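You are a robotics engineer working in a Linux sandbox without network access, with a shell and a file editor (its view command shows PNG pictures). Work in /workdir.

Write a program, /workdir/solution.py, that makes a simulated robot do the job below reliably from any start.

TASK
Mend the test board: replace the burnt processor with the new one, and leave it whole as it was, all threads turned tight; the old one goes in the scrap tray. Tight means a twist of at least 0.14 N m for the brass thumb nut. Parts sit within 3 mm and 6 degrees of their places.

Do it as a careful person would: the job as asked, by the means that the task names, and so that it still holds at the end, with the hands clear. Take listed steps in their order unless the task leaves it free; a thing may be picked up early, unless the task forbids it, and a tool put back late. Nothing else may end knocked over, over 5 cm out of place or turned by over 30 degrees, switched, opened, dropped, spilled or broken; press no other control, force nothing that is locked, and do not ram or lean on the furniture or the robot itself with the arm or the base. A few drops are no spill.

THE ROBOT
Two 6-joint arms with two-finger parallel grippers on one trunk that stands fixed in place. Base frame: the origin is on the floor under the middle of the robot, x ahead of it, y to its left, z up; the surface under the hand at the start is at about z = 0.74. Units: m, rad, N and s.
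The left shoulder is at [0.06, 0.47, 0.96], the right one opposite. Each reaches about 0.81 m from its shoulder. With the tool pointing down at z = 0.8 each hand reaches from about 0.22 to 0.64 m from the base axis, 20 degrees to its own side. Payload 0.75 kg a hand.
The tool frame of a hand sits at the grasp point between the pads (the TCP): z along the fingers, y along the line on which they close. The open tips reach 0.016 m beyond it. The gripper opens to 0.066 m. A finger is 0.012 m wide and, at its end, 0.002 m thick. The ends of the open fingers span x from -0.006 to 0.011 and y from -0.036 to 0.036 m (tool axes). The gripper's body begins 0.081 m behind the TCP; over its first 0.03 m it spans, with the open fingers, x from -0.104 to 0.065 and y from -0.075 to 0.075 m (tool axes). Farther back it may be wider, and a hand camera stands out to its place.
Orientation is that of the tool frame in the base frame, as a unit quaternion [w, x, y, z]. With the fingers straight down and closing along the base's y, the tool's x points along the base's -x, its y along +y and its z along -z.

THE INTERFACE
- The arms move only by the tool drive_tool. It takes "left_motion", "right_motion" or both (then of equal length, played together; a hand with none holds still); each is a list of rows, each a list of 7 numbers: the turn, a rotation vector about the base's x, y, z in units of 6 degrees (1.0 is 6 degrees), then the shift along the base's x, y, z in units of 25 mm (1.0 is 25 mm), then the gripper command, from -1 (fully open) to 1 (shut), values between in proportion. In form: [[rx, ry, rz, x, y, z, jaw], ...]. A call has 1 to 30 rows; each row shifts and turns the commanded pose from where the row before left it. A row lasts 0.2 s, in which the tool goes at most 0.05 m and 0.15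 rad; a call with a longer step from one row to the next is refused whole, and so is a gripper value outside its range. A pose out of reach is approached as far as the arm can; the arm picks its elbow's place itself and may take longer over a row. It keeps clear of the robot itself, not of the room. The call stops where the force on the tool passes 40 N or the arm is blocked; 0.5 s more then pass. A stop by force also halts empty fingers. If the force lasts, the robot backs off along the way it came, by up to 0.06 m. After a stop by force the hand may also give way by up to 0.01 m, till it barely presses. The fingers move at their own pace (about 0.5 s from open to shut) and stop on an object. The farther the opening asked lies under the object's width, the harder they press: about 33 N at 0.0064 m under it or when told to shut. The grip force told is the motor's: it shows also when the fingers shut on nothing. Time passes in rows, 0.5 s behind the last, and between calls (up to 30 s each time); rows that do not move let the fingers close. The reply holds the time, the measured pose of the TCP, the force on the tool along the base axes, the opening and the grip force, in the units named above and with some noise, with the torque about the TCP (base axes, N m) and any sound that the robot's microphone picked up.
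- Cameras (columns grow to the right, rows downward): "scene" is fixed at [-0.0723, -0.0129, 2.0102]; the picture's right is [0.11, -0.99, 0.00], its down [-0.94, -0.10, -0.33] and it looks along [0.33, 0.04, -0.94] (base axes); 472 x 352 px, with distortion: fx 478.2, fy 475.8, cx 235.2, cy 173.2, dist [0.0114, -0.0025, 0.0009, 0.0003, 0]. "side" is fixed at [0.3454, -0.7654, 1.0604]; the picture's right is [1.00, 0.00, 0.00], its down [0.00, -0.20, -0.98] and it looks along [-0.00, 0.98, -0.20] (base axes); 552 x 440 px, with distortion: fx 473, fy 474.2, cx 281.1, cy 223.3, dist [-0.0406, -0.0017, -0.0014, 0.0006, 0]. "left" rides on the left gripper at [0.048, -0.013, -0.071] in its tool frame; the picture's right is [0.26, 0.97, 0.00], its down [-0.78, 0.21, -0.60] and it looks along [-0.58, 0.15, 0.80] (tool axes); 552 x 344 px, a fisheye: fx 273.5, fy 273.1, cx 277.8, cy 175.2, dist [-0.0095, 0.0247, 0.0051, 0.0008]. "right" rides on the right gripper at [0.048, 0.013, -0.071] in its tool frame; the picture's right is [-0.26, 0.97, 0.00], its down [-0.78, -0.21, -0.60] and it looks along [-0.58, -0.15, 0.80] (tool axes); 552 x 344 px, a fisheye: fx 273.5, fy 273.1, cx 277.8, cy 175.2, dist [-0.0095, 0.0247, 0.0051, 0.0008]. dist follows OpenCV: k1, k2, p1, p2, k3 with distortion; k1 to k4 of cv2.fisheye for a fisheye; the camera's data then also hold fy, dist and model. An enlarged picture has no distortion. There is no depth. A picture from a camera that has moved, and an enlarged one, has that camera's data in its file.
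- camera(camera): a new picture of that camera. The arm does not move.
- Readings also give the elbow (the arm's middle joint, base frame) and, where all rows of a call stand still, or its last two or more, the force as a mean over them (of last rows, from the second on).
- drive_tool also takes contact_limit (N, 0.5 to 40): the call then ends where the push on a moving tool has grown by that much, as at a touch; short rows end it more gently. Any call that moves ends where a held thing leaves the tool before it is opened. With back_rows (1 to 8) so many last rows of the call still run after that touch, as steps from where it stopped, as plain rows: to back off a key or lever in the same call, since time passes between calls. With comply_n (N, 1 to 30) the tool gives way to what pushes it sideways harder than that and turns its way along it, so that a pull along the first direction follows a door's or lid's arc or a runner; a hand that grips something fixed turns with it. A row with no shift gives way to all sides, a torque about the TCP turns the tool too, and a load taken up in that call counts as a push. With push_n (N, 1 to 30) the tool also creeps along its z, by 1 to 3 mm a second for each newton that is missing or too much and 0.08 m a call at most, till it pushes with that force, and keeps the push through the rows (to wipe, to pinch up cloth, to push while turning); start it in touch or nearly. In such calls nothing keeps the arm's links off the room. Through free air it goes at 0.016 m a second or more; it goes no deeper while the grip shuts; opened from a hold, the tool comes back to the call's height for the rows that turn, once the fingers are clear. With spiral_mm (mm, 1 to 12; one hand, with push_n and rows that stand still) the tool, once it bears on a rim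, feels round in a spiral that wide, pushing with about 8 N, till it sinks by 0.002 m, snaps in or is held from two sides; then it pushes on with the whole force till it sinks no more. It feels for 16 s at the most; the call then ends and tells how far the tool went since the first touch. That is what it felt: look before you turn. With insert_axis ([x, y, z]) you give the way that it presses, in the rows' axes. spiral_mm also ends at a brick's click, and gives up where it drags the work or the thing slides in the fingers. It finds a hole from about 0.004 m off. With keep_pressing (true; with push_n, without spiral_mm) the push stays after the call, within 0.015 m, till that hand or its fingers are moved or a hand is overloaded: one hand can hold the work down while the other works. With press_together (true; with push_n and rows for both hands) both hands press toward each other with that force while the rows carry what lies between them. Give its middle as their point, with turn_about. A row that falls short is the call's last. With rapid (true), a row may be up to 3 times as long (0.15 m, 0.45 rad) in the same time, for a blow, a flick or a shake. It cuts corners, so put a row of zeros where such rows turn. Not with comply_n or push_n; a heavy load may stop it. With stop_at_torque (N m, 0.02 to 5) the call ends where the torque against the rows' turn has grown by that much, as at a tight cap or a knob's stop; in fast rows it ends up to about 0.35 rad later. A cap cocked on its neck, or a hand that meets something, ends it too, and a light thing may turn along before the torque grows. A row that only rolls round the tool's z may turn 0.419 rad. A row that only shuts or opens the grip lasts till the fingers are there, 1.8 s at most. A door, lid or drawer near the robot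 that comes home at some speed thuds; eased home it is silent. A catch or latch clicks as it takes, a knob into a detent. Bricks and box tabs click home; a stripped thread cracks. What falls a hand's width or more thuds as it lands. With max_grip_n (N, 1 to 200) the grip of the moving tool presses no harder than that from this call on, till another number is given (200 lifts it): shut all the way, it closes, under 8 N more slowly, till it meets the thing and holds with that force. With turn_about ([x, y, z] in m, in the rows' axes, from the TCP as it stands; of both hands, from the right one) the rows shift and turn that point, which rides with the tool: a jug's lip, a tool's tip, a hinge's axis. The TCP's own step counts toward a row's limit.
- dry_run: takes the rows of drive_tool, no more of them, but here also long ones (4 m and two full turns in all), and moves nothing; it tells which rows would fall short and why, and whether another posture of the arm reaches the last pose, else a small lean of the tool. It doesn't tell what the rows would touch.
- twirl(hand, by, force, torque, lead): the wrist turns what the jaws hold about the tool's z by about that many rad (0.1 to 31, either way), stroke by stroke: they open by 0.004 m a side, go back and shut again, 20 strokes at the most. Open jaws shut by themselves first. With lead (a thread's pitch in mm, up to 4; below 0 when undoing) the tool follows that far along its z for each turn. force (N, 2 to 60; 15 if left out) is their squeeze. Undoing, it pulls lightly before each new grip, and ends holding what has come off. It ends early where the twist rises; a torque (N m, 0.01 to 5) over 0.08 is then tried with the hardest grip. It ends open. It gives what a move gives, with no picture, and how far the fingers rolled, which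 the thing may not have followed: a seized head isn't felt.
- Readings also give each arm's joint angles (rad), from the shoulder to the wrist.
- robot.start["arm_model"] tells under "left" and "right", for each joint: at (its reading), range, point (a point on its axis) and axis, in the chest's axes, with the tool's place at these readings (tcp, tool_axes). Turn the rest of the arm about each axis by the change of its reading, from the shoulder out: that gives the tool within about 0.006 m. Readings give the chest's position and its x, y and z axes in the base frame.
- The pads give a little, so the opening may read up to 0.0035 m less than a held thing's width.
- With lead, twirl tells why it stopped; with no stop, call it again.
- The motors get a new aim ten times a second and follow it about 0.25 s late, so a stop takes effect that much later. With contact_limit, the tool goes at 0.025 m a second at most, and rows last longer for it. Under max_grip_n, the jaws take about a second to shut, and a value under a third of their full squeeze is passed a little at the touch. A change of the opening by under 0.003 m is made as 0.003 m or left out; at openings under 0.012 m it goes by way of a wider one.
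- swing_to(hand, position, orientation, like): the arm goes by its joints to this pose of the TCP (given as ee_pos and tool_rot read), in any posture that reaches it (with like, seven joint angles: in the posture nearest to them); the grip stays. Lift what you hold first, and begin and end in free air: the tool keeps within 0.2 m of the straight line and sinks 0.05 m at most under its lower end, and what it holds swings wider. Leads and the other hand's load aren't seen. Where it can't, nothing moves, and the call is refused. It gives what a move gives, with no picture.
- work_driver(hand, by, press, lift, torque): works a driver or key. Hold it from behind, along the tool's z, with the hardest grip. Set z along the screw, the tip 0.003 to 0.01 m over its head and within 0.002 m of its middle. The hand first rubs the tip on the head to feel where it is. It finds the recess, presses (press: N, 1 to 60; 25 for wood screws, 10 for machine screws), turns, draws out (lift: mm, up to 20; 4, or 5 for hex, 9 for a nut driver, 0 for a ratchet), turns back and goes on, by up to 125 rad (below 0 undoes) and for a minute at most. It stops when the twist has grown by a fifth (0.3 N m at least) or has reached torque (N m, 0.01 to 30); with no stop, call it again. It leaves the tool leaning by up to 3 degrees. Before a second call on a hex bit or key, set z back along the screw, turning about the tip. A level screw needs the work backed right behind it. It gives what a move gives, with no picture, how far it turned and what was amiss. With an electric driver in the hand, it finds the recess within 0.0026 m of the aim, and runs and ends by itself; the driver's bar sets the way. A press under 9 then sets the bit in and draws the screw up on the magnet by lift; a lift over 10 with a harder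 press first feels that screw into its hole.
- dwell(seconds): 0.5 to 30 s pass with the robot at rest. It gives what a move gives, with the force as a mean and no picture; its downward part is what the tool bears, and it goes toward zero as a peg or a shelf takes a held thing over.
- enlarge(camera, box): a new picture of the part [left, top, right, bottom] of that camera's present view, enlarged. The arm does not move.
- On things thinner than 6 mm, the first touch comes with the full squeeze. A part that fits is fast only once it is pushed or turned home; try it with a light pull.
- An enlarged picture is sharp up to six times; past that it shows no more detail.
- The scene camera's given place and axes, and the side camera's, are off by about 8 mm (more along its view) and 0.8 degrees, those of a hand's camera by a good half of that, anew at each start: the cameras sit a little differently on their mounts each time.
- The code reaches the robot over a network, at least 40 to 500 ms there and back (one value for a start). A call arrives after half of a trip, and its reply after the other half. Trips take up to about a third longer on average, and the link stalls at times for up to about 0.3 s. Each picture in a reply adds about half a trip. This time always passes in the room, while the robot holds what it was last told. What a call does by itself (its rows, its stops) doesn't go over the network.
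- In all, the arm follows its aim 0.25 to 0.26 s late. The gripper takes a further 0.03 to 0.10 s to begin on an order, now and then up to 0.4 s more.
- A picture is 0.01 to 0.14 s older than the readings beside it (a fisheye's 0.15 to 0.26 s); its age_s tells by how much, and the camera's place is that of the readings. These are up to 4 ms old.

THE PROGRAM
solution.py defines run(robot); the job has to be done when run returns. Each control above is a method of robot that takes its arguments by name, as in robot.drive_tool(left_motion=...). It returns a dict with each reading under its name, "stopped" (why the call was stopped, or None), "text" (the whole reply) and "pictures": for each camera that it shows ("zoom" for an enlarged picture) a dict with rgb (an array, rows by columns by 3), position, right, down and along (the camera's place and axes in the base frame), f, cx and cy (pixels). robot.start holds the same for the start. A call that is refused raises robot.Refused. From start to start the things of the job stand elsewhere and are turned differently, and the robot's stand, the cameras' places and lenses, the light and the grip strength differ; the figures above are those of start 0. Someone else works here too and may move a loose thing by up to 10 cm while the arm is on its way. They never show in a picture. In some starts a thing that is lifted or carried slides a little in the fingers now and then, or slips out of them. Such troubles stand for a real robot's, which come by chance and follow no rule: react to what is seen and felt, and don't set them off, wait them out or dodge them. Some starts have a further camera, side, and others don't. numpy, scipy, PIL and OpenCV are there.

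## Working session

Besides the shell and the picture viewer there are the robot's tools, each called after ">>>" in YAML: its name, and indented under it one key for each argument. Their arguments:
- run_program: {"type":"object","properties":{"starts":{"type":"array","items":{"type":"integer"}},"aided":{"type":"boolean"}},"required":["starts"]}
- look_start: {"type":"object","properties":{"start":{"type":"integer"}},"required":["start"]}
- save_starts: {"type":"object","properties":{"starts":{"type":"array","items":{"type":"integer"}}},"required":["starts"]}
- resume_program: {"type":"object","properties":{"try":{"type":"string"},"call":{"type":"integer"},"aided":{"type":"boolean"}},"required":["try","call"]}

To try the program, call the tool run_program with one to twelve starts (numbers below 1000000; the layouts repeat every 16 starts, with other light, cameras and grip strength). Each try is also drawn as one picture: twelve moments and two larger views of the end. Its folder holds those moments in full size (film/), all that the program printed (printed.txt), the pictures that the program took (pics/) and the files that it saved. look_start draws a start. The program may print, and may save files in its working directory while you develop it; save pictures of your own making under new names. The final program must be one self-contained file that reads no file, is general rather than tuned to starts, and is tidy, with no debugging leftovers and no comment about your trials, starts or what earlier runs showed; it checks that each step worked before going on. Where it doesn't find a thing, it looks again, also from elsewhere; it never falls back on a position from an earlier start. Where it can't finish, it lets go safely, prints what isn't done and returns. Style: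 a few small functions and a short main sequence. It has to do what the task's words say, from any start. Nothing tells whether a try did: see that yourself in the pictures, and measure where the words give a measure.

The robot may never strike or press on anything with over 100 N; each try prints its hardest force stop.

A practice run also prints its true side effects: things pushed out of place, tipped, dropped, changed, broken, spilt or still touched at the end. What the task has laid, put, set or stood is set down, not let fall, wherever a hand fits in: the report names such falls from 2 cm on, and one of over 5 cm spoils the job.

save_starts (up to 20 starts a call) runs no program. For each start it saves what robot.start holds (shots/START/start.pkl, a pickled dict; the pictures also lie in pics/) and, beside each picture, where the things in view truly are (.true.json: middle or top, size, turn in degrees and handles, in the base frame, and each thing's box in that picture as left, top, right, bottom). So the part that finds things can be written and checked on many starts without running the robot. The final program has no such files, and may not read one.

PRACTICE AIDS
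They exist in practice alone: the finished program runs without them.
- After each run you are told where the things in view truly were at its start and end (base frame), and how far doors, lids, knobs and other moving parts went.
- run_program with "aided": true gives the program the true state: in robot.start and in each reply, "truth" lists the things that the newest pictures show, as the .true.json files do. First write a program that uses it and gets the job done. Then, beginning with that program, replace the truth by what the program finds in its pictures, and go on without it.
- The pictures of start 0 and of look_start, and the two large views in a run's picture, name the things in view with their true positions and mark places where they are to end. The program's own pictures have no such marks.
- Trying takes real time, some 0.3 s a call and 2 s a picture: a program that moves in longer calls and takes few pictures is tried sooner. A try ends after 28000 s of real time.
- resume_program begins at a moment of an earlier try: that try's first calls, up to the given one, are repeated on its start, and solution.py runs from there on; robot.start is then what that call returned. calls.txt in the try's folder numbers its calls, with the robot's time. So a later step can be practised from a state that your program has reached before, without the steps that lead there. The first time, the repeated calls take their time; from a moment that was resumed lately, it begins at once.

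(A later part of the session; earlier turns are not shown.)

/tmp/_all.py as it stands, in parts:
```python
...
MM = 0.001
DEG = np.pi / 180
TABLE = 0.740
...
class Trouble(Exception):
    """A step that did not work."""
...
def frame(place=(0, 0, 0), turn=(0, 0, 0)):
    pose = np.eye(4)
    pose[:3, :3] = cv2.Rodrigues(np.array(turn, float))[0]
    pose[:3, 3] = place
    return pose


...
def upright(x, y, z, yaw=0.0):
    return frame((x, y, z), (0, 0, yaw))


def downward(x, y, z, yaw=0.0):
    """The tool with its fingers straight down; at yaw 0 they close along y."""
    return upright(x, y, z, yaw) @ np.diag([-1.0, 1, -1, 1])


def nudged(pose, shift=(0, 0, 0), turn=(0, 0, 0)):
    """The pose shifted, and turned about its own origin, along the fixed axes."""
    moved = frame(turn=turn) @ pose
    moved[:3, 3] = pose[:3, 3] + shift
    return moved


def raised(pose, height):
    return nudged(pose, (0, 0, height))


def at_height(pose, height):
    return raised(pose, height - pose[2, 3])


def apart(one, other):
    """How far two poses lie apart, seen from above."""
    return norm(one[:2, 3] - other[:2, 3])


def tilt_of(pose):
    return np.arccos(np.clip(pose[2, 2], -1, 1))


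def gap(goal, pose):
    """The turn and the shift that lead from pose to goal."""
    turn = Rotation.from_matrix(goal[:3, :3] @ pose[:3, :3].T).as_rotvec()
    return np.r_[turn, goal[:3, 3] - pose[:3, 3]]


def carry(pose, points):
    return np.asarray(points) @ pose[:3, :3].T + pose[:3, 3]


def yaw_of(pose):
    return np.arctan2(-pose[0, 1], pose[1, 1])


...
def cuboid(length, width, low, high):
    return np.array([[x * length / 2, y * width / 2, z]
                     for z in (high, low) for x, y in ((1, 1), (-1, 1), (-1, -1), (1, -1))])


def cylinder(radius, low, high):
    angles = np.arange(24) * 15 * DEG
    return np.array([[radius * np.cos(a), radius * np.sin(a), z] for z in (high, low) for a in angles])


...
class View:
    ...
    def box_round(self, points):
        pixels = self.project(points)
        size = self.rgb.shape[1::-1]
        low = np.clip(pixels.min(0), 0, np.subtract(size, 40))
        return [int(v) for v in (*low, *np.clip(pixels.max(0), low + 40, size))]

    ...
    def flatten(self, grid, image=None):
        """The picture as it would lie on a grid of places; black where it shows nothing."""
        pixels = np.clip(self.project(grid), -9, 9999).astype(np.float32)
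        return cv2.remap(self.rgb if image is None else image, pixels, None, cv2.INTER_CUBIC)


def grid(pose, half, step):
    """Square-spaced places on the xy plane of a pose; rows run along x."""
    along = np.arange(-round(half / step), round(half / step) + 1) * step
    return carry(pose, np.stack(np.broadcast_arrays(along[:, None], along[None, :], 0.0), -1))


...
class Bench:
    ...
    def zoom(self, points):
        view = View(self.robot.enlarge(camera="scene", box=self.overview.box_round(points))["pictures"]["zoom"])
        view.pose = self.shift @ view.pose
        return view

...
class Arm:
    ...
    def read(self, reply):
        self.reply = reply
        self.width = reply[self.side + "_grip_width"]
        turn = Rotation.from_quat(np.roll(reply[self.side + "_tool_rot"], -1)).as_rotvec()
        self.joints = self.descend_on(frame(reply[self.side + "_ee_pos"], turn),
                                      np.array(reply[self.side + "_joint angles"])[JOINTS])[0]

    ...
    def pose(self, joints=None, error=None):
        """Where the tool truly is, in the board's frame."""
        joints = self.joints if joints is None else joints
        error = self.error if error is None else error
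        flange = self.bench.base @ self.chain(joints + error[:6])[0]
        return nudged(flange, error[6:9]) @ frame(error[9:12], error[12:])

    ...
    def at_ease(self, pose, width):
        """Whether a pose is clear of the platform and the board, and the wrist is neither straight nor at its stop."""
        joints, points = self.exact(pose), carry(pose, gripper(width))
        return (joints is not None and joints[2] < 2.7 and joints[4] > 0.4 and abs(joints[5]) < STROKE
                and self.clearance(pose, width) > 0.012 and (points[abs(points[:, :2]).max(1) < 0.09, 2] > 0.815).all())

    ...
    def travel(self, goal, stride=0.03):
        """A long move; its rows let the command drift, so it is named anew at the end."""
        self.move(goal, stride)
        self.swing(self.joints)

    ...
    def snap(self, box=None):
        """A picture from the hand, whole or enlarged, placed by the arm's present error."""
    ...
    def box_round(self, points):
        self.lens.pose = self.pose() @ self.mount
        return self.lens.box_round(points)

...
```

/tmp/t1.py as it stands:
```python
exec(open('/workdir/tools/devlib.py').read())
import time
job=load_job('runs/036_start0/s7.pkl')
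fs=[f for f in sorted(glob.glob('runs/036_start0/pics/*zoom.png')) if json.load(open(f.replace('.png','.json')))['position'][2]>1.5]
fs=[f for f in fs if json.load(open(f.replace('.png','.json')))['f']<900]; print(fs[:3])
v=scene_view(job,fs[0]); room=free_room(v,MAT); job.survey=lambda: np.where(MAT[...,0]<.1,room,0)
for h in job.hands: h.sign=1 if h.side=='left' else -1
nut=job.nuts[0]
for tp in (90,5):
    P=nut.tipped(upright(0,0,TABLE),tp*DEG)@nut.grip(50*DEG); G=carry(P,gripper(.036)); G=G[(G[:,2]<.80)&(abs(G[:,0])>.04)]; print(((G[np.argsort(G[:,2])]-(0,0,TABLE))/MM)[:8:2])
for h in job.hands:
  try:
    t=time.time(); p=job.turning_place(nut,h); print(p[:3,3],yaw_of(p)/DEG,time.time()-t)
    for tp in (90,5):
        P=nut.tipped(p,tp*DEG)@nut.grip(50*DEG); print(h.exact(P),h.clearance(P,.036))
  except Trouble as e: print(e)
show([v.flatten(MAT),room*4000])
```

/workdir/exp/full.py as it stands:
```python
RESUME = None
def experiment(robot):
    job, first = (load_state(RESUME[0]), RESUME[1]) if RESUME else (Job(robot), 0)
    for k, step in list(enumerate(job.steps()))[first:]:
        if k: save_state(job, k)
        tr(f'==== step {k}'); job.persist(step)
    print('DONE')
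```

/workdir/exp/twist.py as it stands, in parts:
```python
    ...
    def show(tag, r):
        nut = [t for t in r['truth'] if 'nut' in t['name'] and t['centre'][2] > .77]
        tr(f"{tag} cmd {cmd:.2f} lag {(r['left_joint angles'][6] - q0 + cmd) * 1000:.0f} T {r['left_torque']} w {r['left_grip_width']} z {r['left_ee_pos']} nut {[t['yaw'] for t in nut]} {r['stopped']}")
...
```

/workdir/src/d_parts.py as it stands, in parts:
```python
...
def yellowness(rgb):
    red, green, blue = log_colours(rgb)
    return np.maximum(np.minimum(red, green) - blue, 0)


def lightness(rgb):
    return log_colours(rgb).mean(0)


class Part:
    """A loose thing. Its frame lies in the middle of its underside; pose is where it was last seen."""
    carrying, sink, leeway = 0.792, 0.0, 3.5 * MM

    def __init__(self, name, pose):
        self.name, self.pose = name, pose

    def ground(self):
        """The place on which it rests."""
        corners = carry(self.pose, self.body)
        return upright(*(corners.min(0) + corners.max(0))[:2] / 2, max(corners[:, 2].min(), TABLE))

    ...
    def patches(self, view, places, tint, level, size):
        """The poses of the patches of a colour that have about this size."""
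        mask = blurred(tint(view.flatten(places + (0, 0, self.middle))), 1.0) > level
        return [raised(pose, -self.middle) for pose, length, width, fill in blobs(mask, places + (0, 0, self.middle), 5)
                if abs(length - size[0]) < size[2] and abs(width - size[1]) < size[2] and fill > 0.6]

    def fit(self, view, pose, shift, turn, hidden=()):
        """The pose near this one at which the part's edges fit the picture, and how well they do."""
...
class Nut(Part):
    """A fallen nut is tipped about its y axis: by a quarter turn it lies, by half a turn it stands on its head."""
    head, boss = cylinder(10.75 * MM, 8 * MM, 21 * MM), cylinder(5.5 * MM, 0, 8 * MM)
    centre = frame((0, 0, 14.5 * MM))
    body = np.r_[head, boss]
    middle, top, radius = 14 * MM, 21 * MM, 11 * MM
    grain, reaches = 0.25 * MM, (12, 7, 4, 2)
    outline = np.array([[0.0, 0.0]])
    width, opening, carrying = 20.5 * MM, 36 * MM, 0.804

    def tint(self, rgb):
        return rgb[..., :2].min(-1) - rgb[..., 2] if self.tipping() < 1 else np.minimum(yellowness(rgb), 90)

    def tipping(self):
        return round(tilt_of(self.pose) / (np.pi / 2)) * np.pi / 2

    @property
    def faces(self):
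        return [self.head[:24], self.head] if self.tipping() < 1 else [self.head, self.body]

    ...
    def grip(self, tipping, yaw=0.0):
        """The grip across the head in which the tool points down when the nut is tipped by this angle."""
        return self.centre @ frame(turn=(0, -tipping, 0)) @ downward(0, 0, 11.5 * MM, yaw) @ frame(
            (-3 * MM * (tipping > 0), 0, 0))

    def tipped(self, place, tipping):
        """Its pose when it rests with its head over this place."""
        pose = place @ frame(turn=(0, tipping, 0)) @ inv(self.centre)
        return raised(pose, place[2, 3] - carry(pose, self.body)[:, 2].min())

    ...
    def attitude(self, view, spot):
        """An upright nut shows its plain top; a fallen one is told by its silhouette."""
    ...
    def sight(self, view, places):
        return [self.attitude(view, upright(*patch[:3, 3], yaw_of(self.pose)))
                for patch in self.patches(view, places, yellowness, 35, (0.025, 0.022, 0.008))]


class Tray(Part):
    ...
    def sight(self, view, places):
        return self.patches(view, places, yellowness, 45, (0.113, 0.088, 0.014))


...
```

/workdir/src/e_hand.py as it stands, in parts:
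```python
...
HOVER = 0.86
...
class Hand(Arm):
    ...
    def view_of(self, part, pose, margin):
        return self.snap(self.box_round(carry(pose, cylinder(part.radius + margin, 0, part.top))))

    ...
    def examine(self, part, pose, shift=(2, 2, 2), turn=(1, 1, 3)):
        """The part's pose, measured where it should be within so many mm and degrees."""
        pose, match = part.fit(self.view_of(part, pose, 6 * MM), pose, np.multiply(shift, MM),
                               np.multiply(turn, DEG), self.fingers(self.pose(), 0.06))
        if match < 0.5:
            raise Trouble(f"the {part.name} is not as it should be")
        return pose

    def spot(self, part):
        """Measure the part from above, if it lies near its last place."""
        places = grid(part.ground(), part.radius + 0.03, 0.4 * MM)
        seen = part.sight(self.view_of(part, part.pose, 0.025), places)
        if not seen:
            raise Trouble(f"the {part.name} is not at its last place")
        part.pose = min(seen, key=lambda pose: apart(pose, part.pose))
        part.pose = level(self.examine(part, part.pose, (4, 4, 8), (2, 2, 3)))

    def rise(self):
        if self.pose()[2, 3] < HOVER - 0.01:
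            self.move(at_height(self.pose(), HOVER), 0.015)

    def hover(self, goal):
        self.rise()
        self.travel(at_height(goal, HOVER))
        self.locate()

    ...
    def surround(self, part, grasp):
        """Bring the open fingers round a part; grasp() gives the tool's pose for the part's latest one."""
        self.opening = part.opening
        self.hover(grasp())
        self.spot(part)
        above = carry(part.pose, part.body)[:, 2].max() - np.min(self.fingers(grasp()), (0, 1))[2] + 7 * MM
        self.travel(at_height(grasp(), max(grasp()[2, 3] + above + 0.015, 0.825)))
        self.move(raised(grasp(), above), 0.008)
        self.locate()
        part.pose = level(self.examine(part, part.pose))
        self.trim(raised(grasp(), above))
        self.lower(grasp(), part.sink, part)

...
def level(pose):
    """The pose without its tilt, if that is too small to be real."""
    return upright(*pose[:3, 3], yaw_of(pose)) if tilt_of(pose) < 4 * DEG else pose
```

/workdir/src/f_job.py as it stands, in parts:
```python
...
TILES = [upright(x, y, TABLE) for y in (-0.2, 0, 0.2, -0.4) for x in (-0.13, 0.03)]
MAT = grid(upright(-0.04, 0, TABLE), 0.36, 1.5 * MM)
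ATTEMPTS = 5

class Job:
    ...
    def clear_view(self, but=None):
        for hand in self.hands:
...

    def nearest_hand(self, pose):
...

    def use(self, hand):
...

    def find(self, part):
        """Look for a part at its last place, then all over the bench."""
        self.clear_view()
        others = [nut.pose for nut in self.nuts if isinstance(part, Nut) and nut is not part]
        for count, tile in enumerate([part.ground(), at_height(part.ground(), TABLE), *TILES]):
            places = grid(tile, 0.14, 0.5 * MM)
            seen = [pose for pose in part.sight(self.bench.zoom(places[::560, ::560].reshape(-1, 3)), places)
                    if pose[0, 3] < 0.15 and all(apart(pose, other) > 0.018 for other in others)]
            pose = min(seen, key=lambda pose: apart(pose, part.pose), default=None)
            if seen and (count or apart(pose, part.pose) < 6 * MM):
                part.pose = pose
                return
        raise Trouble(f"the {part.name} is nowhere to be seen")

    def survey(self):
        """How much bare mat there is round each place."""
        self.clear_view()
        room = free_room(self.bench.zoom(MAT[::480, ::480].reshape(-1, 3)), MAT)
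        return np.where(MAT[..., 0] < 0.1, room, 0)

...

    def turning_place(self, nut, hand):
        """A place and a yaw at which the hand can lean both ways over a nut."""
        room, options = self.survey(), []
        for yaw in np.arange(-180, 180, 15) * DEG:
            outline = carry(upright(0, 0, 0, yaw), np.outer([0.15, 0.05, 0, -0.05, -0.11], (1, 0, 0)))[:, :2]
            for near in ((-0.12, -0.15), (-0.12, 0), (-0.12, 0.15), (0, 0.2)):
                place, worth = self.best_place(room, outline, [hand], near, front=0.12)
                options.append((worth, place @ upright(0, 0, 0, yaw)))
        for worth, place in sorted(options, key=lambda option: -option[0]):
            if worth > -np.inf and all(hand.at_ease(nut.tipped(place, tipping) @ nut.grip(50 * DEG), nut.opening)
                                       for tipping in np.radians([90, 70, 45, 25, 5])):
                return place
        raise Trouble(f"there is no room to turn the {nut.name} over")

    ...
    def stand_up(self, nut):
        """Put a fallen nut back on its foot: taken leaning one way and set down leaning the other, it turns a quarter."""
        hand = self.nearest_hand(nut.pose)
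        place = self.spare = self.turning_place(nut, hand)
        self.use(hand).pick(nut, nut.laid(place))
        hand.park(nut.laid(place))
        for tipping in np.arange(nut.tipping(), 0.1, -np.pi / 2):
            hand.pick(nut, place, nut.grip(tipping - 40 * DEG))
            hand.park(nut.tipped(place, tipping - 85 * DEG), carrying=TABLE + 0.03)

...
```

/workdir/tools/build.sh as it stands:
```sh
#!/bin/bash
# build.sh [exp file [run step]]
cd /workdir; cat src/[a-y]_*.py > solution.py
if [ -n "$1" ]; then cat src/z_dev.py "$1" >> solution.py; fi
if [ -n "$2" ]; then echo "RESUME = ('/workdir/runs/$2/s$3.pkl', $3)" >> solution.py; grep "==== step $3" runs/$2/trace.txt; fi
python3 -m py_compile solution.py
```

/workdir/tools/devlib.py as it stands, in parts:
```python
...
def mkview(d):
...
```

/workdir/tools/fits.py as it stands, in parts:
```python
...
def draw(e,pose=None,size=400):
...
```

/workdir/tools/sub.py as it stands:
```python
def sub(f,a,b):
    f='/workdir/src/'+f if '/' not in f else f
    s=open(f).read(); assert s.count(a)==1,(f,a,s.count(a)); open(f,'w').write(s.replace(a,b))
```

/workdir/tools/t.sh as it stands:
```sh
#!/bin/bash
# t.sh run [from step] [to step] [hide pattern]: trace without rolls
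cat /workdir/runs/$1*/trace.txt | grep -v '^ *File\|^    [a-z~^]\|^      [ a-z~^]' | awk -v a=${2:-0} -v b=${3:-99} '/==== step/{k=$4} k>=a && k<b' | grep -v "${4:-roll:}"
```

```bash
cd /workdir && tools/t.sh 038 0 99 'roll:\|close_on\|check_hold\|sink:' | sed 's/T:.*//' | cut -c1-150
```

```text
 412 ==== step 7
 416 find: left nut [-117.4  141.1    0. ] y-0.0 t0.0 
 417 find: left nut [-117.3  141.2    0. ] y-0.0 t0.0 
 418 set_aside: left nut [-131.5   94.5    0. ] y-0.0 t0.0
 423 fit: left nut [-118.9  140.4    1. ] y-0.1 t0.5 d[-2.4 -0.4  1. ] m0.98 
 428 fit: left nut [-118.9  140.4    1. ] y-0.1 t0.0 d[0. 0. 0.] m0.00 
 428 #### RECOVER the left nut is not as it should be
 437 find: left nut [-43.7 167.7  10.8] y-0.1 t90.0 
 438    xx turning_place: there is no room to turn the left nut over
 438 #### RECOVER there is no room to turn the left nut over
 439 find: left nut [-43.9 167.9  10.8] y-0.1 t90.0 
 440    xx turning_place: there is no room to turn the left nut over
 440 #### RECOVER there is no room to turn the left nut over
 441 find: left nut [-43.6 167.6  10.8] y-0.1 t90.0 
 442 turning_place: [-62.5 186.    0. ] y-150.0 t0.0
 447 fit: left nut [-43.3 169.1  13.4] y-3.0 t88.3 d[0.2 0.6 2.7] m0.80 
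 452 fit: left nut [-43.5 169.2  13. ] y-3.2 t88.1 d[-0.2  0.1 -0.4] m0.83 
 469 lower: l [-27.4 167.7  18.5] y-3.3 t178.2 F[-2.   1.5  4. ] w36.1 g0.0 off [-1.  -0.4 -6.6]
 472 fit: left nut [-41.7 168.3  73.7] y-3.3 t87.9 d[ 0.8 -0.1 -1.7] m0.87 
 477 fit: left nut [-50.3 193.   75.8] y-150.1 t91.0 d[-0.1 -0.1 -0.1] m0.84 
 479 fit: left nut [-50.3 193.1  18.9] y-150.0 t90.2 d[0.1 0.1 0.3] m0.85 
 485 lower: l [-62.  184.   17.4] y-150.0 t179.8 F[-5.6  3.2 16.6] w20.1 g32.6 off [ 1.6 -1.2  0.1]
 494 fit: left nut [-48.3 191.3  14.3] y-149.4 t91.1 d[-1.9 -0.9  3.5] m0.60 
 499 fit: left nut [-47.7 193.3  14.4] y-149.4 t91.9 d[0.7 2.1 0. ] m0.53 
 518 lower: l [-68.9 180.7  15.7] y-149.4 t138.5 F[-3.3  3.8  6. ] w36.1 g0.0 off [-0.1 -0.4 -4.7]
 521 fit: left nut [-45.7 193.8  35. ] y-148.5 t97.9 d[ 1.1  0.1 -7.8] m0.68 
 525 fit: left nut [-59.2 189.4  31.2] y-149.9 t2.9 d[3.2 2.2 2.3] m0.74 
 527 fit: left nut [-62.3 188.3   6.4] y-150.0 t4.8 d[-0.1 -0.  -0.1] m0.58 
 532 lower: l [-58.2 188.1  24.1] y-151.1 t136.5 F[-3.9  1.8  9.3] w20.1 g33.4 off [ 0.9  0.2 -0.1]
 539 find: left nut [-58.8 188.3   0. ] y-149.9 t0.0 
 540 set_aside: left nut [-85.  226.5   0. ] y-0.0 t0.0
 544 #### RECOVER the left nut is not at its last place
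 547 find: left nut [-58.9 188.5   0. ] y-149.9 t0.0 
 548 find: left nut [-58.9 188.2   0. ] y-149.9 t0.0 
 549 set_aside: left nut [-86.5 225.    0. ] y-0.0 t0.0
 553 #### RECOVER the left nut is not at its last place
 553 Traceback (most recent call last):
<run_path>.Trouble: the left nut is not at its last place
```

```bash
cd /workdir && ls runs/038_start0/pics | tr '\n' ' ' | sed 's/[0-9]*_[a-z]*.json //g'; python3 tools/fits.py 038 494 499 521 527; cp /tmp/m.png /tmp/a.png; python3 tools/mont.py 2 0.8 /tmp/a.png $(ls runs/038_start0/pics/*.png | tail -1)
```

```text
460_zoom.png 464_zoom.png 465_zoom.png 466_zoom.png 469_zoom.png 470_zoom.png 471_zoom.png 475_zoom.png 476_zoom.png 484_zoom.png 485_zoom.png 486_zoom.png 487_zoom.png 489_zoom.png 490_zoom.png 491_zoom.png 494_zoom.png 495_zoom.png 496_zoom.png 500_zoom.png 501_zoom.png 522_zoom.png 526_zoom.png 527_zoom.png 529_zoom.png 542_zoom.png 543_zoom.png 544_zoom.png 548_zoom.png 549_zoom.png 572_zoom.png 575_zoom.png 576_zoom.png 578_zoom.png 591_zoom.png 592_zoom.png 595_zoom.png 596_zoom.png 599_zoom.png 600_zoom.png 601_zoom.png 604_zoom.png 605_zoom.png 
```

View /tmp/m.png

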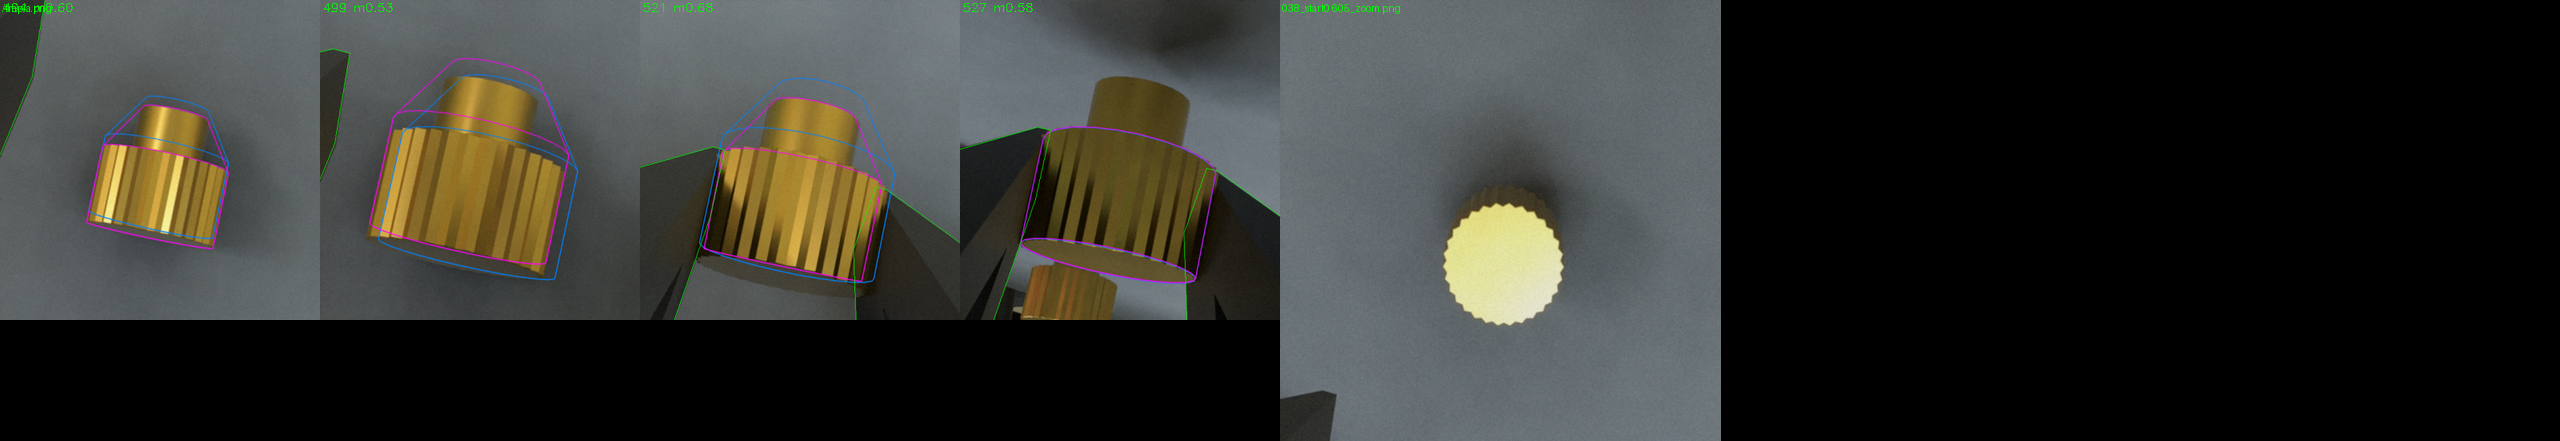

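```bash
cd /workdir && python3 - <<'E'
exec(open('/workdir/tools/sub.py').read())
sub('d_parts.py','''def lightness(rgb):''','''def dimmed(rgb):
    """The picture with white glare turned yellow, as the brass under it is."""
    return np.minimum(rgb, np.float32([255, 255, 150]))


def lightness(rgb):''')
sub('d_parts.py','''        return rgb[..., :2].min(-1) - rgb[..., 2] if self.tipping() < 1 else np.minimum(yellowness(rgb), 90)''',
'''        rgb = dimmed(rgb)
        return np.minimum(yellowness(rgb), 50) if self.tipping() else rgb[..., :2].min(-1) - rgb[..., 2]''')
sub('d_parts.py','''[self.head[:24], self.head] if self.tipping() < 1 else [self.head, self.body]''','''[self.head, self.boss if self.tipping() else self.head[:24]]''')
sub('d_parts.py','''        return [self.attitude(view, upright(*patch[:3, 3], yaw_of(self.pose)))
                for patch in self.patches(view, places, yellowness, 35, (0.025, 0.022, 0.008))]''',
'''        return [self.attitude(view, upright(*patch[:3, 3], yaw_of(self.pose)))
                for tint in (yellowness, lambda rgb: yellowness(dimmed(rgb)))
                for patch in self.patches(view, places, tint, 35, (0.025, 0.022, 0.008))
                if (yellowness(view.flatten(grid(raised(patch, self.middle), 13 * MM, MM))) > 35).mean() > 0.12]''')
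s=open('src/f_job.py').read()
a=s.index('    def turning_place('); b=s.index('        raise Trouble(f"there is no room to turn')
s=s[:a]+'''    def turning_place(self, nut, hand):
        """A place and a yaw at which the hand can lean both ways over a nut without leaving the mat."""
        room = self.survey()
        mat = cv2.convexHull(MAT[room > 0][:, :2].astype(np.float32))
        for spot in sorted(MAT[::14, ::14][room[::14, ::14] > 0.025], key=lambda spot: norm(spot - nut.pose[:3, 3])):
            for yaw in np.arange(0, 360, 15) * DEG:
                place = upright(*spot, yaw)
                ends = carry(place, [[0.15, 0, 0], [-0.11, 0, 0]])[:, :2].tolist()
                if all(cv2.pointPolygonTest(mat, end, False) > 0 for end in ends) and all(
                        hand.at_ease(nut.tipped(place, tipping) @ nut.grip(55 * DEG), nut.opening)
                        for tipping in np.radians([90, 5, 70, 45, 25])):
                    return place
'''+s[b:]
open('src/f_job.py','w').write(s)
sub('f_job.py','tipping - 40 * DEG','tipping - 35 * DEG')
E
sed -i 's/50\*DEG/55*DEG/' /tmp/t1.py; python3 /tmp/t1.py | tail -14
cat > /tmp/t2.py <<'E'
exec(open('/workdir/tools/fits.py').read().split("if __name__")[0])
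ims=[];res=[]
for run in ('036','038'):
  for e in pickle.load(open(glob.glob(f'runs/{run}*/views.pkl')[0],'rb')):
    if 'nut' in e['name'] and e['match']>0:
        n=Nut(e['name'],e['guess']); p,m=n.fit(mkview(e['view']),e['guess'],*e['args'])
        if n.tipping() or abs(m-e['match'])>.05 or norm(gap(p,e['pose'])[3:])>.4*MM:
            print(run,e['n'],round(tilt_of(e['guess'])/DEG),round(tilt_of(p)/DEG,1),f"{e['match']:.2f}->{m:.2f}",gap(p,e['guess'])[3:]/MM,gap(e['pose'],e['guess'])[3:]/MM); e['match']=m; ims.append(draw(e,p,250))
show(ims[:21],7)
E
python3 /tmp/t2.py
```

```text
[[ 40.37  35.    29.  ]
 [ 51.95  40.    38.22]
 [144.72  20.    43.09]
 [144.72 -20.    43.09]]
[[-114.42   25.     28.69]
 [-114.42  -25.     28.69]
 [-110.06   25.     29.22]
 [-105.71  -25.     29.74]]
[-0.08  0.19  0.74] 14.999999999999998 0.09283208847045898
[0.34 0.67 1.79 0.36 1.26 0.32] 0.14216547993890322
[ 1.05  0.52  2.47 -1.69  0.89  2.88] 0.013076348519166947
[-0.08 -0.15  0.74] -30.00000000000003 2.121068239212036
[0.77 0.92 1.26 0.63 1.22 1.  ] 0.1379270477597193
[ 1.33  0.99  1.24 -0.86  1.35  2.24] 0.012114009169895246
036 443 90 87.8 0.81->0.71 [-0.15  0.33  3.68] [0.08 0.49 2.51]
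036 448 88 88.1 0.83->0.70 [-0.48  0.08  0.31] [-0.3   0.14 -0.22]
036 467 88 87.9 0.83->0.56 [ 0.34 -0.11 -1.18] [ 0.62 -0.   -1.61]
036 471 91 90.3 0.73->0.51 [ 0.   -0.29  0.47] [-0.   -0.03 -0.05]
036 473 90 90.2 0.85->0.57 [-0.01 -0.34  0.69] [-0.03 -0.06  0.14]
036 487 90 88.7 0.58->0.75 [0.91 2.28 4.15] [0.68 1.91 2.72]
036 492 91 91.3 0.65->0.70 [0.33 0.03 0.27] [ 0.14 -0.05 -0.5 ]
036 515 91 92.1 0.75->0.69 [-0.01 -0.23 -0.23] [-0.19 -0.54 -1.69]
036 602 0 0.3 0.93->0.77 [ 0.02  0.06 -0.02] [ 0.04  0.12 -0.12]
036 853 0 0.2 0.89->0.96 [-0.78  0.08 -2.41] [-0.48 -0.23 -1.33]
038 447 90 87.9 0.80->0.70 [-0.    0.42  3.73] [0.2  0.58 2.67]
038 452 88 88.0 0.83->0.70 [-0.36  0.08  0.13] [-0.16  0.13 -0.43]
038 472 88 88.2 0.87->0.52 [ 0.53 -0.27 -1.22] [ 0.81 -0.08 -1.74]
038 477 90 90.4 0.84->0.51 [0.01 0.2  0.21] [-0.08 -0.12 -0.13]
038 479 90 89.8 0.85->0.51 [0.41 0.26 0.73] [0.15 0.12 0.28]
038 494 90 88.9 0.60->0.75 [-2.32 -1.    5.41] [-1.87 -0.88  3.54]
038 499 91 91.5 0.53->0.72 [-1.18  1.01  0.22] [0.66 2.06 0.02]
038 521 92 91.8 0.68->0.61 [-1.91 -0.86 -1.08] [ 1.11  0.09 -7.83]
```

View /tmp/m.png

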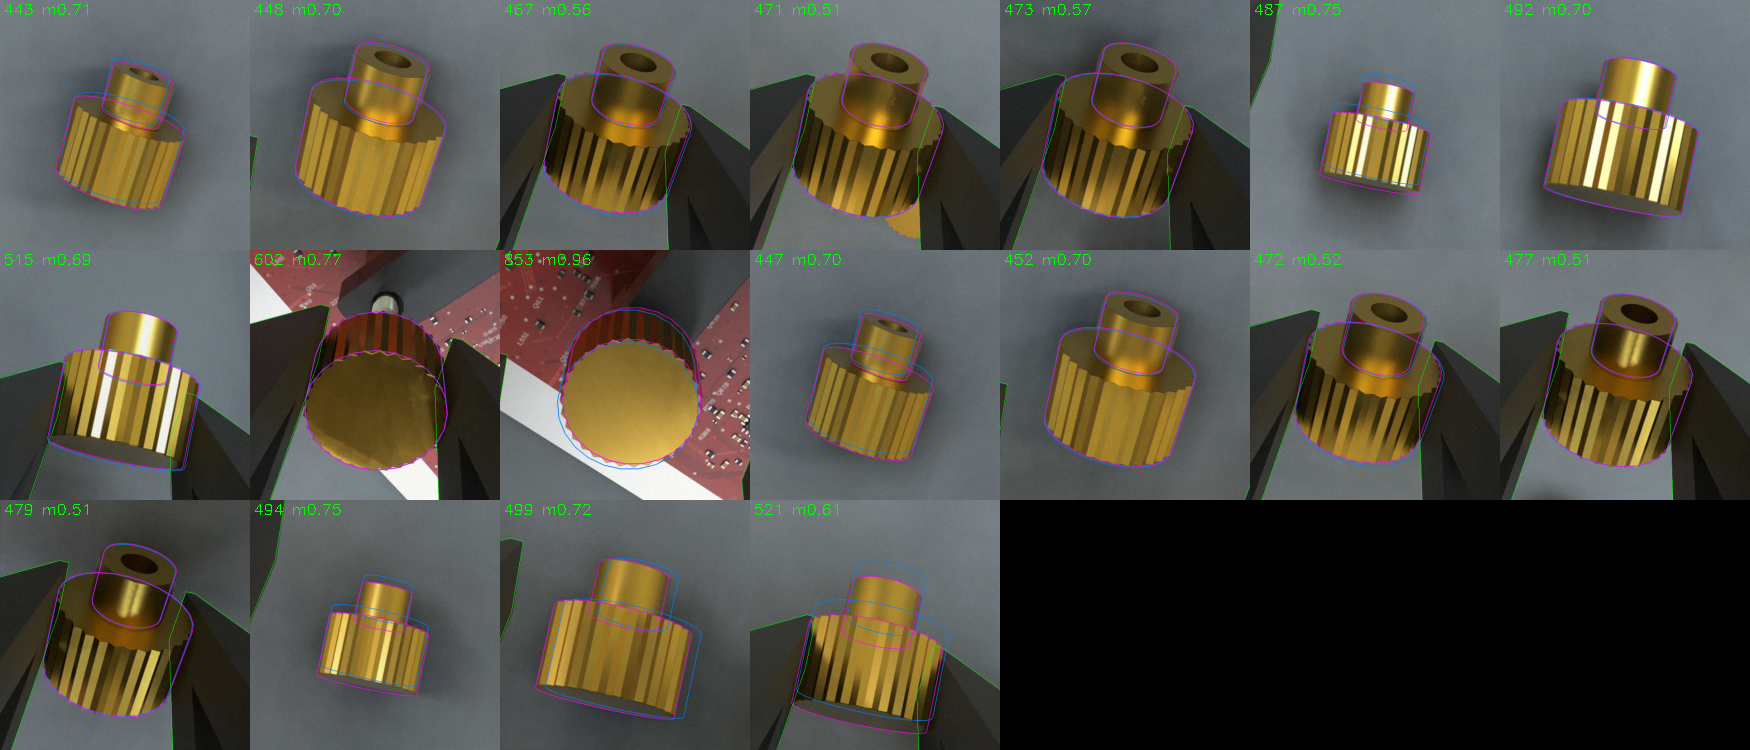

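```bash
cd /workdir && python3 - <<'E'
exec(open('/workdir/tools/sub.py').read())
sub('d_parts.py','''        rgb = dimmed(rgb)
''','')
sub('d_parts.py','''    carrying, sink, leeway = 0.792, 0.0, 3.5 * MM
''','''    carrying, sink, leeway, least_match = 0.792, 0.0, 3.5 * MM, 0.5
''')
sub('d_parts.py','''    width, opening, carrying = 20.5 * MM, 36 * MM, 0.804
''','''    width, opening, carrying, least_match = 20.5 * MM, 36 * MM, 0.804, 0.38
''')
sub('e_hand.py','if match < 0.5:','if match < part.least_match:')
sub('f_job.py','tipping - 35 * DEG','tipping - 37 * DEG')
sub('f_job.py','tipping - 85 * DEG','tipping - 84 * DEG')
sub('f_job.py','nut.grip(55 * DEG)','nut.grip(53 * DEG)')
sub('f_job.py','[90, 5, 70, 45, 25]','[90, 6, 70, 45, 25]')
s=open('src/e_hand.py').read()
a=s.index('    def spot(self'); b=s.index('    def rise(')
s=s[:a]+'''    def spot(self, part, goal):
        """Measure a part near its last place from over the goal, or else from either side of it."""
        for side in (0, 1, -1):
            self.hover(nudged(goal, (0.02 * abs(side), 0.03 * side, 0)))
            seen = part.sight(self.view_of(part, part.pose, 0.025), grid(part.ground(), part.radius + 0.03, 0.4 * MM))
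            if seen:
                part.pose = min(seen, key=lambda pose: apart(pose, part.pose))
                part.pose = level(self.examine(part, part.pose, (4, 4, 8), (2, 2, 3)))
                return
        raise Trouble(f"the {part.name} is not at its last place")

'''+s[b:]
open('src/e_hand.py','w').write(s)
sub('e_hand.py','''        self.hover(grasp())
        self.spot(part)
''','''        self.spot(part, grasp())
''')
s=open('src/f_job.py').read()
a=s.index('    def find(self'); b=s.index('    def survey(')
s=s[:a]+'''    def views(self, part):
        """Pictures of the part's last place, then of the whole bench: from the fixed camera, then from the hands."""
        tiles = [part.ground(), at_height(part.ground(), TABLE), *TILES]
        self.clear_view()
        for tile in tiles:
            yield tile, self.bench.zoom(carry(tile, cuboid(0.28, 0.28, 0, 0)))
        for tile in tiles[1:]:
            hand = self.use(self.nearest_hand(tile))
            hand.hover(downward(*tile[:2, 3], 0, np.pi) @ frame((-0.04, 0, 0)), 0.95)
            yield tile, hand.snap(hand.box_round(carry(tile, cylinder(0.16, 0, 0))))

    def find(self, part):
        others = [nut.pose for nut in self.nuts if isinstance(part, Nut) and nut is not part]
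        for count, (tile, view) in enumerate(self.views(part)):
            seen = [pose for pose in part.sight(view, grid(tile, 0.14, 0.5 * MM))
                    if pose[0, 3] < 0.15 and all(apart(pose, other) > 0.018 for other in others)]
            pose = min(seen, key=lambda pose: apart(pose, part.pose), default=None)
            if seen and (count or apart(pose, part.pose) < 6 * MM):
                part.pose = pose
                return
        raise Trouble(f"the {part.name} is nowhere to be seen")

'''+s[b:]
open('src/f_job.py','w').write(s)
sub('e_hand.py','''    def hover(self, goal):
        self.rise()
        self.travel(at_height(goal, HOVER))
''','''    def hover(self, goal, height=HOVER):
        self.rise()
        self.travel(at_height(goal, height))
''')
sub('f_job.py','ATTEMPTS = 5','ATTEMPTS = 6')
E
tools/build.sh exp/full.py 031_start0 7
```

```text
 412 ==== step 7
```

>>> resume_program:
  try: "031_start0"
  call: 412
  aided: true

```text
start 0: the program ran to its end; ended at 1229 s after 602 calls; force stops 0; side effects: none; picture: runs/039_start0/film.png
truly, at the start (base frame, m): new processor middle [0.267, 0.008, 0.755], turned -86.0 degrees; finned aluminium block middle [0.412, 0.112, 0.78], turned -90.0 degrees; black clamp bar middle [0.412, 0.112, 0.773], turned -90.0 degrees; brass thumb nut middle [0.412, 0.172, 0.788], turned -90.0 degrees; brass thumb nut middle [0.412, 0.052, 0.788], turned -90.0 degrees; rig scrap top [0.437, -0.088, 0.744], turned -90.0 degrees; pink chip rest middle [0.262, 0.317, 0.746], turned -90.0 degrees; pink chip rest middle [0.267, 0.008, 0.746], turned -86.0 degrees; scrap tray middle [0.437, -0.088, 0.751], turned -90.0 degrees; swab tube middle [0.315, 0.507, 0.781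], turned -90.0 degrees; black blower middle [0.267, -0.265, 0.745], turned -98.0 degrees; disk caddy middle [0.387, -0.263, 0.745], turned -87.0 degrees; test board leaflet middle [0.689, 0.059, 0.873], turned -72.0 degrees; green swab lid middle [0.315, 0.563, 0.748], turned -90.0 degrees; yellow dusting brush middle [0.315, 0.62, 0.785], turned -90.0 degrees
truly, at the end (base frame, m): finned aluminium block middle [0.412, 0.112, 0.78], turned -90.0 degrees; black clamp bar middle [0.413, 0.111, 0.774], turned -90.0 degrees; brass thumb nut middle [0.412, 0.172, 0.789], turned 37.0 degrees; brass thumb nut middle [0.412, 0.052, 0.788], turned -89.0 degrees; burnt processor middle [0.433, -0.082, 0.746], turned -90.0 degrees; rig scrap top [0.437, -0.088, 0.744], turned -90.0 degrees; swab tube middle [0.315, 0.507, 0.781], turned -90.0 degrees; yellow dusting brush middle [0.315, 0.62, 0.785], turned -90.0 degrees; green swab lid middle [0.315, 0.563, 0.748], turned -90.0 degrees; blue main board middle [0.327, -0.41, 0.748], turned -88.0 degrees; orange spray cap middle [0.315, 0.675, 0.752], turned -90.0 degrees; blue spray bottle middle [0.315, 0.735, 0.793], turned -90.0 degrees; pink chip rest middle [0.262, 0.317, 0.746], turned -90.0 degrees; pink cooler rest middle [0.497, -0.36, 0.748], turned -90.0 degrees; black blower middle [0.267, -0.265, 0.745], turned -98.0 degrees; white cleaning caddy middle [0.5, 0.64, 0.754], turned -90.0 degrees
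Trouble: the left nut is not as it should be
Trouble: something is in the way at the right nut
DONE
```

```bash
cd /workdir && tools/t.sh 039 0 99 'roll:\|close_on\|check_hold\|sink:' | sed 's/ *$//; s/(-156,134,0 y166 t0)//; s/y-\?0.0 t0.0//' | cut -c1-130
```

```text
 412 ==== step 7
 416 find: left nut [-117.4  141.1    0. ]  T:(-118,140,0 y148 t0) 
 417 find: left nut [-117.3  141.2    0. ]  T:(-118,140,0 y148 t0) 
 418 set_aside: left nut [-131.5   94.5    0. ] 
 423 fit: left nut [-118.9  140.4    0.9] y-0.1 t0.5 d[-2.2 -0.3  0.9] m0.97 T:(-118,140,0 y148 t0) 
 428 fit: left nut [-118.9  140.4    0.9] y-0.1 t0.0 d[0. 0. 0.] m0.00 T:(-32,168,-2 y177 t90) 
 428 #### RECOVER the left nut is not as it should be
 437 find: left nut [-43.7 167.7  10.8] y-0.1 t90.0 T:(-32,168,-2 y177 t90) 
 438 turning_place: [-85. 165.   0.] y15.0 t0.0
 443 fit: left nut [-43.5 168.9  14.4] y-2.7 t87.9 d[-0.1  0.4  3.6] m0.70 T:(-32,168,-2 y177 t90) 
 448 fit: left nut [-43.9 169.1  14.1] y-3.0 t87.8 d[-0.4  0.2 -0.2] m0.70 T:(-32,168,-2 y177 t90) 
 464 lower: l [-28.4 168.7  19.6] y-3.2 t177.2 F[-3.1  1.8  4.4] w36.1 g0.0 off [-1.5  0.9 -6.7]
 467 fit: left nut [-41.1 168.5  74.2] y-2.5 t88.1 d[ 1.7 -0.2 -2.3] m0.52 T:(-29,168,60 y177 t89) 
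 471 fit: left nut [-98.8 162.3  75.6] y15.1 t89.9 d[-0.1 -0.   0.1] m0.51 T:(-88,165,60 y195 t91) 
 473 fit: left nut [-99.9 162.2  18.2] y15.2 t90.1 d[-0.  -0.   0.1] m0.50 T:(-89,165,3 y195 t91) 
 477 lower: l [-83.3 164.9  19.5] y14.6 t178.7 F[-4.8  4.2 13.9] w20.1 g32.6 off [ 0.7 -0.4  1.5]
 486 fit: left nut [-95.2 159.4  15.9] y14.4 t90.8 d[1.8 0.5 3.6] m0.70 T:(-85,161,-2 y194 t90) 
 491 fit: left nut [-95.7 159.1  15.3] y14.3 t90.5 d[-0.5 -0.3 -0.5] m0.64 T:(-85,161,-2 y194 t90) 
 508 lower: l [-72.3 164.9  18.4] y14.5 t142.7 F[-5.3  2.5  4.2] w36.1 g0.0 off [ 0.2  0.1 -4.1]
 511 fit: left nut [-95.8 160.   36.5] y14.2 t91.5 d[ 0.4  0.2 -2.7] m0.61 T:(-86,162,21 y194 t90) 
 515 fit: left nut [-84.6 164.9  31.5] y14.9 t4.8 d[ 2.7  1.  -0.6] m0.92 T:(-84,164,30 y180 t6) 
 517 fit: left nut [-86.6 163.8   7.6] y15.3 t6.0 d[ 0.  -0.1 -0. ] m0.83 T:(-85,164,6 y180 t7) 
 522 lower: l [-91.4 162.   25.7] y15.7 t133.6 F[-6.5  4.7 15.7] w20.1 g33.2 off [ 0.5 -0.9  0.2]
 529 find: left nut [-85.7 164.1   0.2] y15.3 t0.0 T:(-86,163,0 y180 t0) 
 530 set_aside: left nut [-85.  214.5   0. ] 
 535 fit: left nut [-87.  163.6   0.9] y15.5 t0.6 d[-2.1 -0.9  0.7] m0.98 T:(-86,163,0 y180 t0) 
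 540 fit: left nut [-86.9 163.8   1.4] y15.9 t0.4 d[0.1 0.2 0.5] m0.99 T:(-86,163,0 y180 t0) 
 557 lower: l [-87.7 164.3  26.2] y15.8 t179.8 F[0.7 0.  3.4] w36.1 g0.1 off [-0.7  0.6 -1.2]
 560 fit: left nut [-86.5 164.4  64.1] y16.0 t0.7 d[ 0.3  0.  -0.6] m0.93 T:(-86,164,64 y180 t1) 
 564 fit: left nut [-1.8 60.3 60.5] y0.3 t0.3 d[-0. -0.  0.] m0.97 T:(-2,60,60 y164 t1) 
 569 fit: left nut [ 0.7 59.7 54. ] y129.9 t0.8 d[-0.1  0.1 -0. ] m0.93 T:(0,60,51 y-66 t0) 
 575 lower: l [-0.4 60.2 68.9] y129.6 t179.9 F[-4.5  2.8 15. ] w20.1 g33.6 off [-0.7  0.5 -0.3]
 578 lifts: False l [-0.2 60.  68.1] y158.4 t179.8 F[-6.1  3.8 15.3] w20.1 g32.9
 584 fit: left nut [-0.1 59.8 42.4] y0.1 t0.4 d[-0.1 -0.2 -0.6] m0.98 T:(0,60,42 y-36 t0) 
 590 regrip: z42.74
 600 fit: left nut [-0.2 59.8 41.6] y-0.1 t0.4 d[-0.2 -0.2 -0.2] m0.97 T:(0,60,41 y-8 t0) 
 603 regrip: z41.74
 613 fit: left nut [-0.2 59.8 41. ] y-0.1 t0.5 d[-0.2 -0.2  0.2] m0.98 T:(0,60,40 y22 t0) 
 618 regrip: z40.91
 628 fit: left nut [-0.2 59.8 40.2] y0.0 t0.5 d[-0.2 -0.2  0.2] m0.98 T:(0,60,40 y51 t0) 
 632 regrip: z40.05
 642 fit: left nut [-0.2 59.8 39.4] y-0.0 t0.6 d[-0.2 -0.2  0.3] m0.97 T:(0,60,39 y81 t0) 
 645 regrip: z39.24
 665 fit: left nut [ 0.1 59.9 38.9] y-0.1 t0.1 d[ 0.1 -0.1  0.9] m0.98 T:(0,60,38 y167 t0) 
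 665 ==== step 8
 670 find: right nut [-155.  135.    0.]  T:(0,60,38 y167 t0) 
 671 find: right nut [-155.  135.    0.]  T:(0,60,38 y167 t0) 
 672 set_aside: right nut [-155.5   93.     0. ] 
 677 fit: right nut [-156.6  133.7    0.6] y-0.1 t0.5 d[-2.1 -0.5  0.6] m0.98 T:(0,60,38 y167 t0) 
 682 fit: right nut [-156.3  133.3    0.8] y-0.2 t0.5 d[ 0.3 -0.4  0.2] m1.00 T:(0,60,38 y167 t0) 
 692 lower: l [-156.6  133.2   27.1] y-0.1 t179.8 F[0.3 0.2 3. ] w35.0 g0.1 off [-0.4 -0.1  0.3]
 695 fit: right nut [-155.5  132.9   63.9] y-0.4 t0.6 d[ 0.4  0.2 -0.6] m0.96 T:(0,60,38 y167 t0) (-155,133,64 y166 t0)
 699 fit: right nut [ -0.6 -59.   61.1] y-0.2 t0.2 d[ 0.  0. -0.] m0.98 T:(0,60,38 y167 t0) (0,-59,60 y166 t1)
 704 fit: right nut [ -1.2 -58.7  50.9] y120.2 t0.6 d[-0.1  0.  -0.1] m0.95 T:(0,60,38 y167 t0) (-1,-59,48 y-73 t0)
 715 lower: l [ -1.3 -59.   70.6] y120.6 t179.5 F[-2.5  3.4 12. ] w20.1 g33.2 off [-1.3  1.1 -0.3]
 718 lifts: False l [ -1.5 -59.9  69.6] y147.9 t179.5 F[-7.9  8.9  9. ] w20.1 g33.3
 724 fit: right nut [ -0.1 -60.2  42.1] y0.1 t0.4 d[-0.1 -0.2 -0.9] m0.97 T:(0,60,38 y167 t0) (0,-60,42 y-48 t0)
 727 regrip: z42.66
 737 fit: right nut [ -0.1 -60.2  41.4] y-0.0 t0.4 d[-0.1 -0.2 -0.3] m0.96 T:(0,60,38 y167 t0) (0,-60,41 y-18 t0)
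 742 regrip: z41.61
 752 fit: right nut [ -0.1 -60.2  40.6] y0.1 t0.3 d[-0.1 -0.2 -0.1] m0.96 T:(0,60,38 y167 t0) (0,-60,40 y12 t0)
 755 regrip: z40.66
 765 fit: right nut [ -0.1 -60.2  40. ] y-0.2 t0.4 d[-0.1 -0.2  0.3] m0.96 T:(0,60,38 y167 t0) (0,-60,40 y42 t0)
 771 regrip: z39.86
 795 fit: right nut [ -0.1 -60.2  39.1] y-0.0 t0.3 d[-0.1 -0.2  0.2] m0.94 T:(0,60,38 y167 t0) (0,-60,39 y71 t0)
 799 regrip: z39.00
 814 fit: right nut [  0.4 -60.   39.2] y-0.2 t0.2 d[ 0.4 -0.   1.2] m0.95 T:(0,60,38 y167 t0) (0,-60,38 y247 t0)
 814 ==== step 9
 821 fit: right nut [ -0.3 -60.4  39.1] y0.2 t0.3 d[ 0.4 -0.9 -0.1] m0.91 T:(0,60,38 y167 t0) (0,-60,38 y247 t0)
 826 fit: right nut [ -0.1 -60.6  39.5] y0.3 t0.3 d[ 0.2 -0.2  0.4] m0.99 T:(0,60,38 y167 t0) (0,-60,38 y247 t0)
 836 lower: l [  0.4 -61.   64.9] y120.2 t179.5 F[ 2.1 -1.4  2.2] w35.3 g0.0 off [ 0.8 -0.5 -0.6]
 842 fit: right nut [ -0.1 -60.2  38.8] y-0.0 t0.4 d[-0.1 -0.2 -0.7] m0.93 T:(0,60,38 y167 t0) (0,-60,38 y247 t0)
 848 regrip: z39.20
 865 fit: right nut [ -0.1 -60.2  38.4] y-0.1 t0.4 d[-0.1 -0.2 -0.3] m0.96 T:(0,60,38 y167 t0) (0,-60,38 y52 t0)
 873 regrip: z38.51
 879 fit: right nut [ -0.3 -60.2  38.4] y-0.3 t0.5 d[-0.3 -0.2  0.4] m0.98 T:(0,60,38 y167 t0) (0,-60,38 y35 t0)
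 879 ==== step 10
 885 fit: left nut [-0.7 59.8 38.5] y0.1 t0.4 d[ 0.4 -0.7 -0.4] m0.82 T:(0,60,38 y167 t0) (0,-60,38 y35 t0)
 890 fit: left nut [ 0.  59.5 39.6] y0.3 t0.4 d[ 0.7 -0.3  1.1] m0.92 T:(0,60,38 y167 t0) (0,-60,38 y35 t0)
 903 lower: l [-0.2 59.5 65.3] y130.1 t179.7 F[ 1.1 -1.3  4.2] w35.0 g0.0 off [ 0.2  0.  -0.3]
 909 fit: left nut [-0.1 59.8 39. ] y0.0 t0.5 d[-0.1 -0.2 -0.6] m0.97 T:(0,60,38 y167 t0) (0,-60,38 y35 t0)
 915 regrip: z39.32
 923 fit: left nut [-0.2 59.7 39. ] y-0.2 t0.5 d[-0.2 -0.3 -0.3] m0.95 T:(0,60,38 y138 t0) (0,-60,38 y35 t0)
 931 regrip: z39.11
 937 fit: left nut [-0.4 59.8 38.6] y0.3 t0.4 d[-0.4 -0.2  0.6] m0.91 T:(0,60,38 y127 t0) (0,-60,38 y35 t0)
 937 ==== step 11
 943 fit: right nut [ -0.5 -60.4  38.4] y-0.1 t0.7 d[ 0.1 -1.   0.1] m0.91 T:(0,60,38 y127 t0) (0,-60,38 y35 t0)
 948 fit: right nut [ -0.1 -60.6  39.3] y0.1 t0.4 d[ 0.4 -0.2  0.9] m0.99 T:(0,60,38 y127 t0) (0,-60,38 y35 t0)
 954    xx lower: something is in the way at the right nut
 954 #### RECOVER something is in the way at the right nut
 964 fit: right nut [ -0.5 -60.4  38.4] y0.4 t0.8 d[ 0.3 -0.5 -1. ] m0.91 T:(0,60,38 y127 t0) (0,-60,38 y35 t0)
 969 fit: right nut [ -0.1 -60.4  38.9] y0.2 t0.5 d[0.4 0.  0.5] m0.99 T:(0,60,38 y127 t0) (0,-60,38 y35 t0)
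 980 lower: l [  0.4 -60.4  64.8] y120.6 t179.7 F[ 0.9 -0.8  3.4] w36.1 g0.1 off [ 0.7  0.1 -0. ]
 986 fit: right nut [ -0.1 -60.2  38.3] y-0.0 t0.4 d[-0.1 -0.2 -0.6] m0.95 T:(0,60,38 y127 t0) (0,-60,38 y35 t0)
 990 regrip: z38.62
 998 fit: right nut [ -0.1 -60.3  38.3] y-0.0 t0.5 d[-0.1 -0.3 -0.3] m0.96 T:(0,60,38 y127 t0) (0,-60,38 y12 t0)
1005 regrip: z38.41
1011 fit: right nut [ -0.3 -60.3  38.4] y0.2 t0.6 d[-0.3 -0.3  0.4] m0.98 T:(0,60,38 y127 t0) (0,-60,38 y1 t0)
1011 ==== step 12
```

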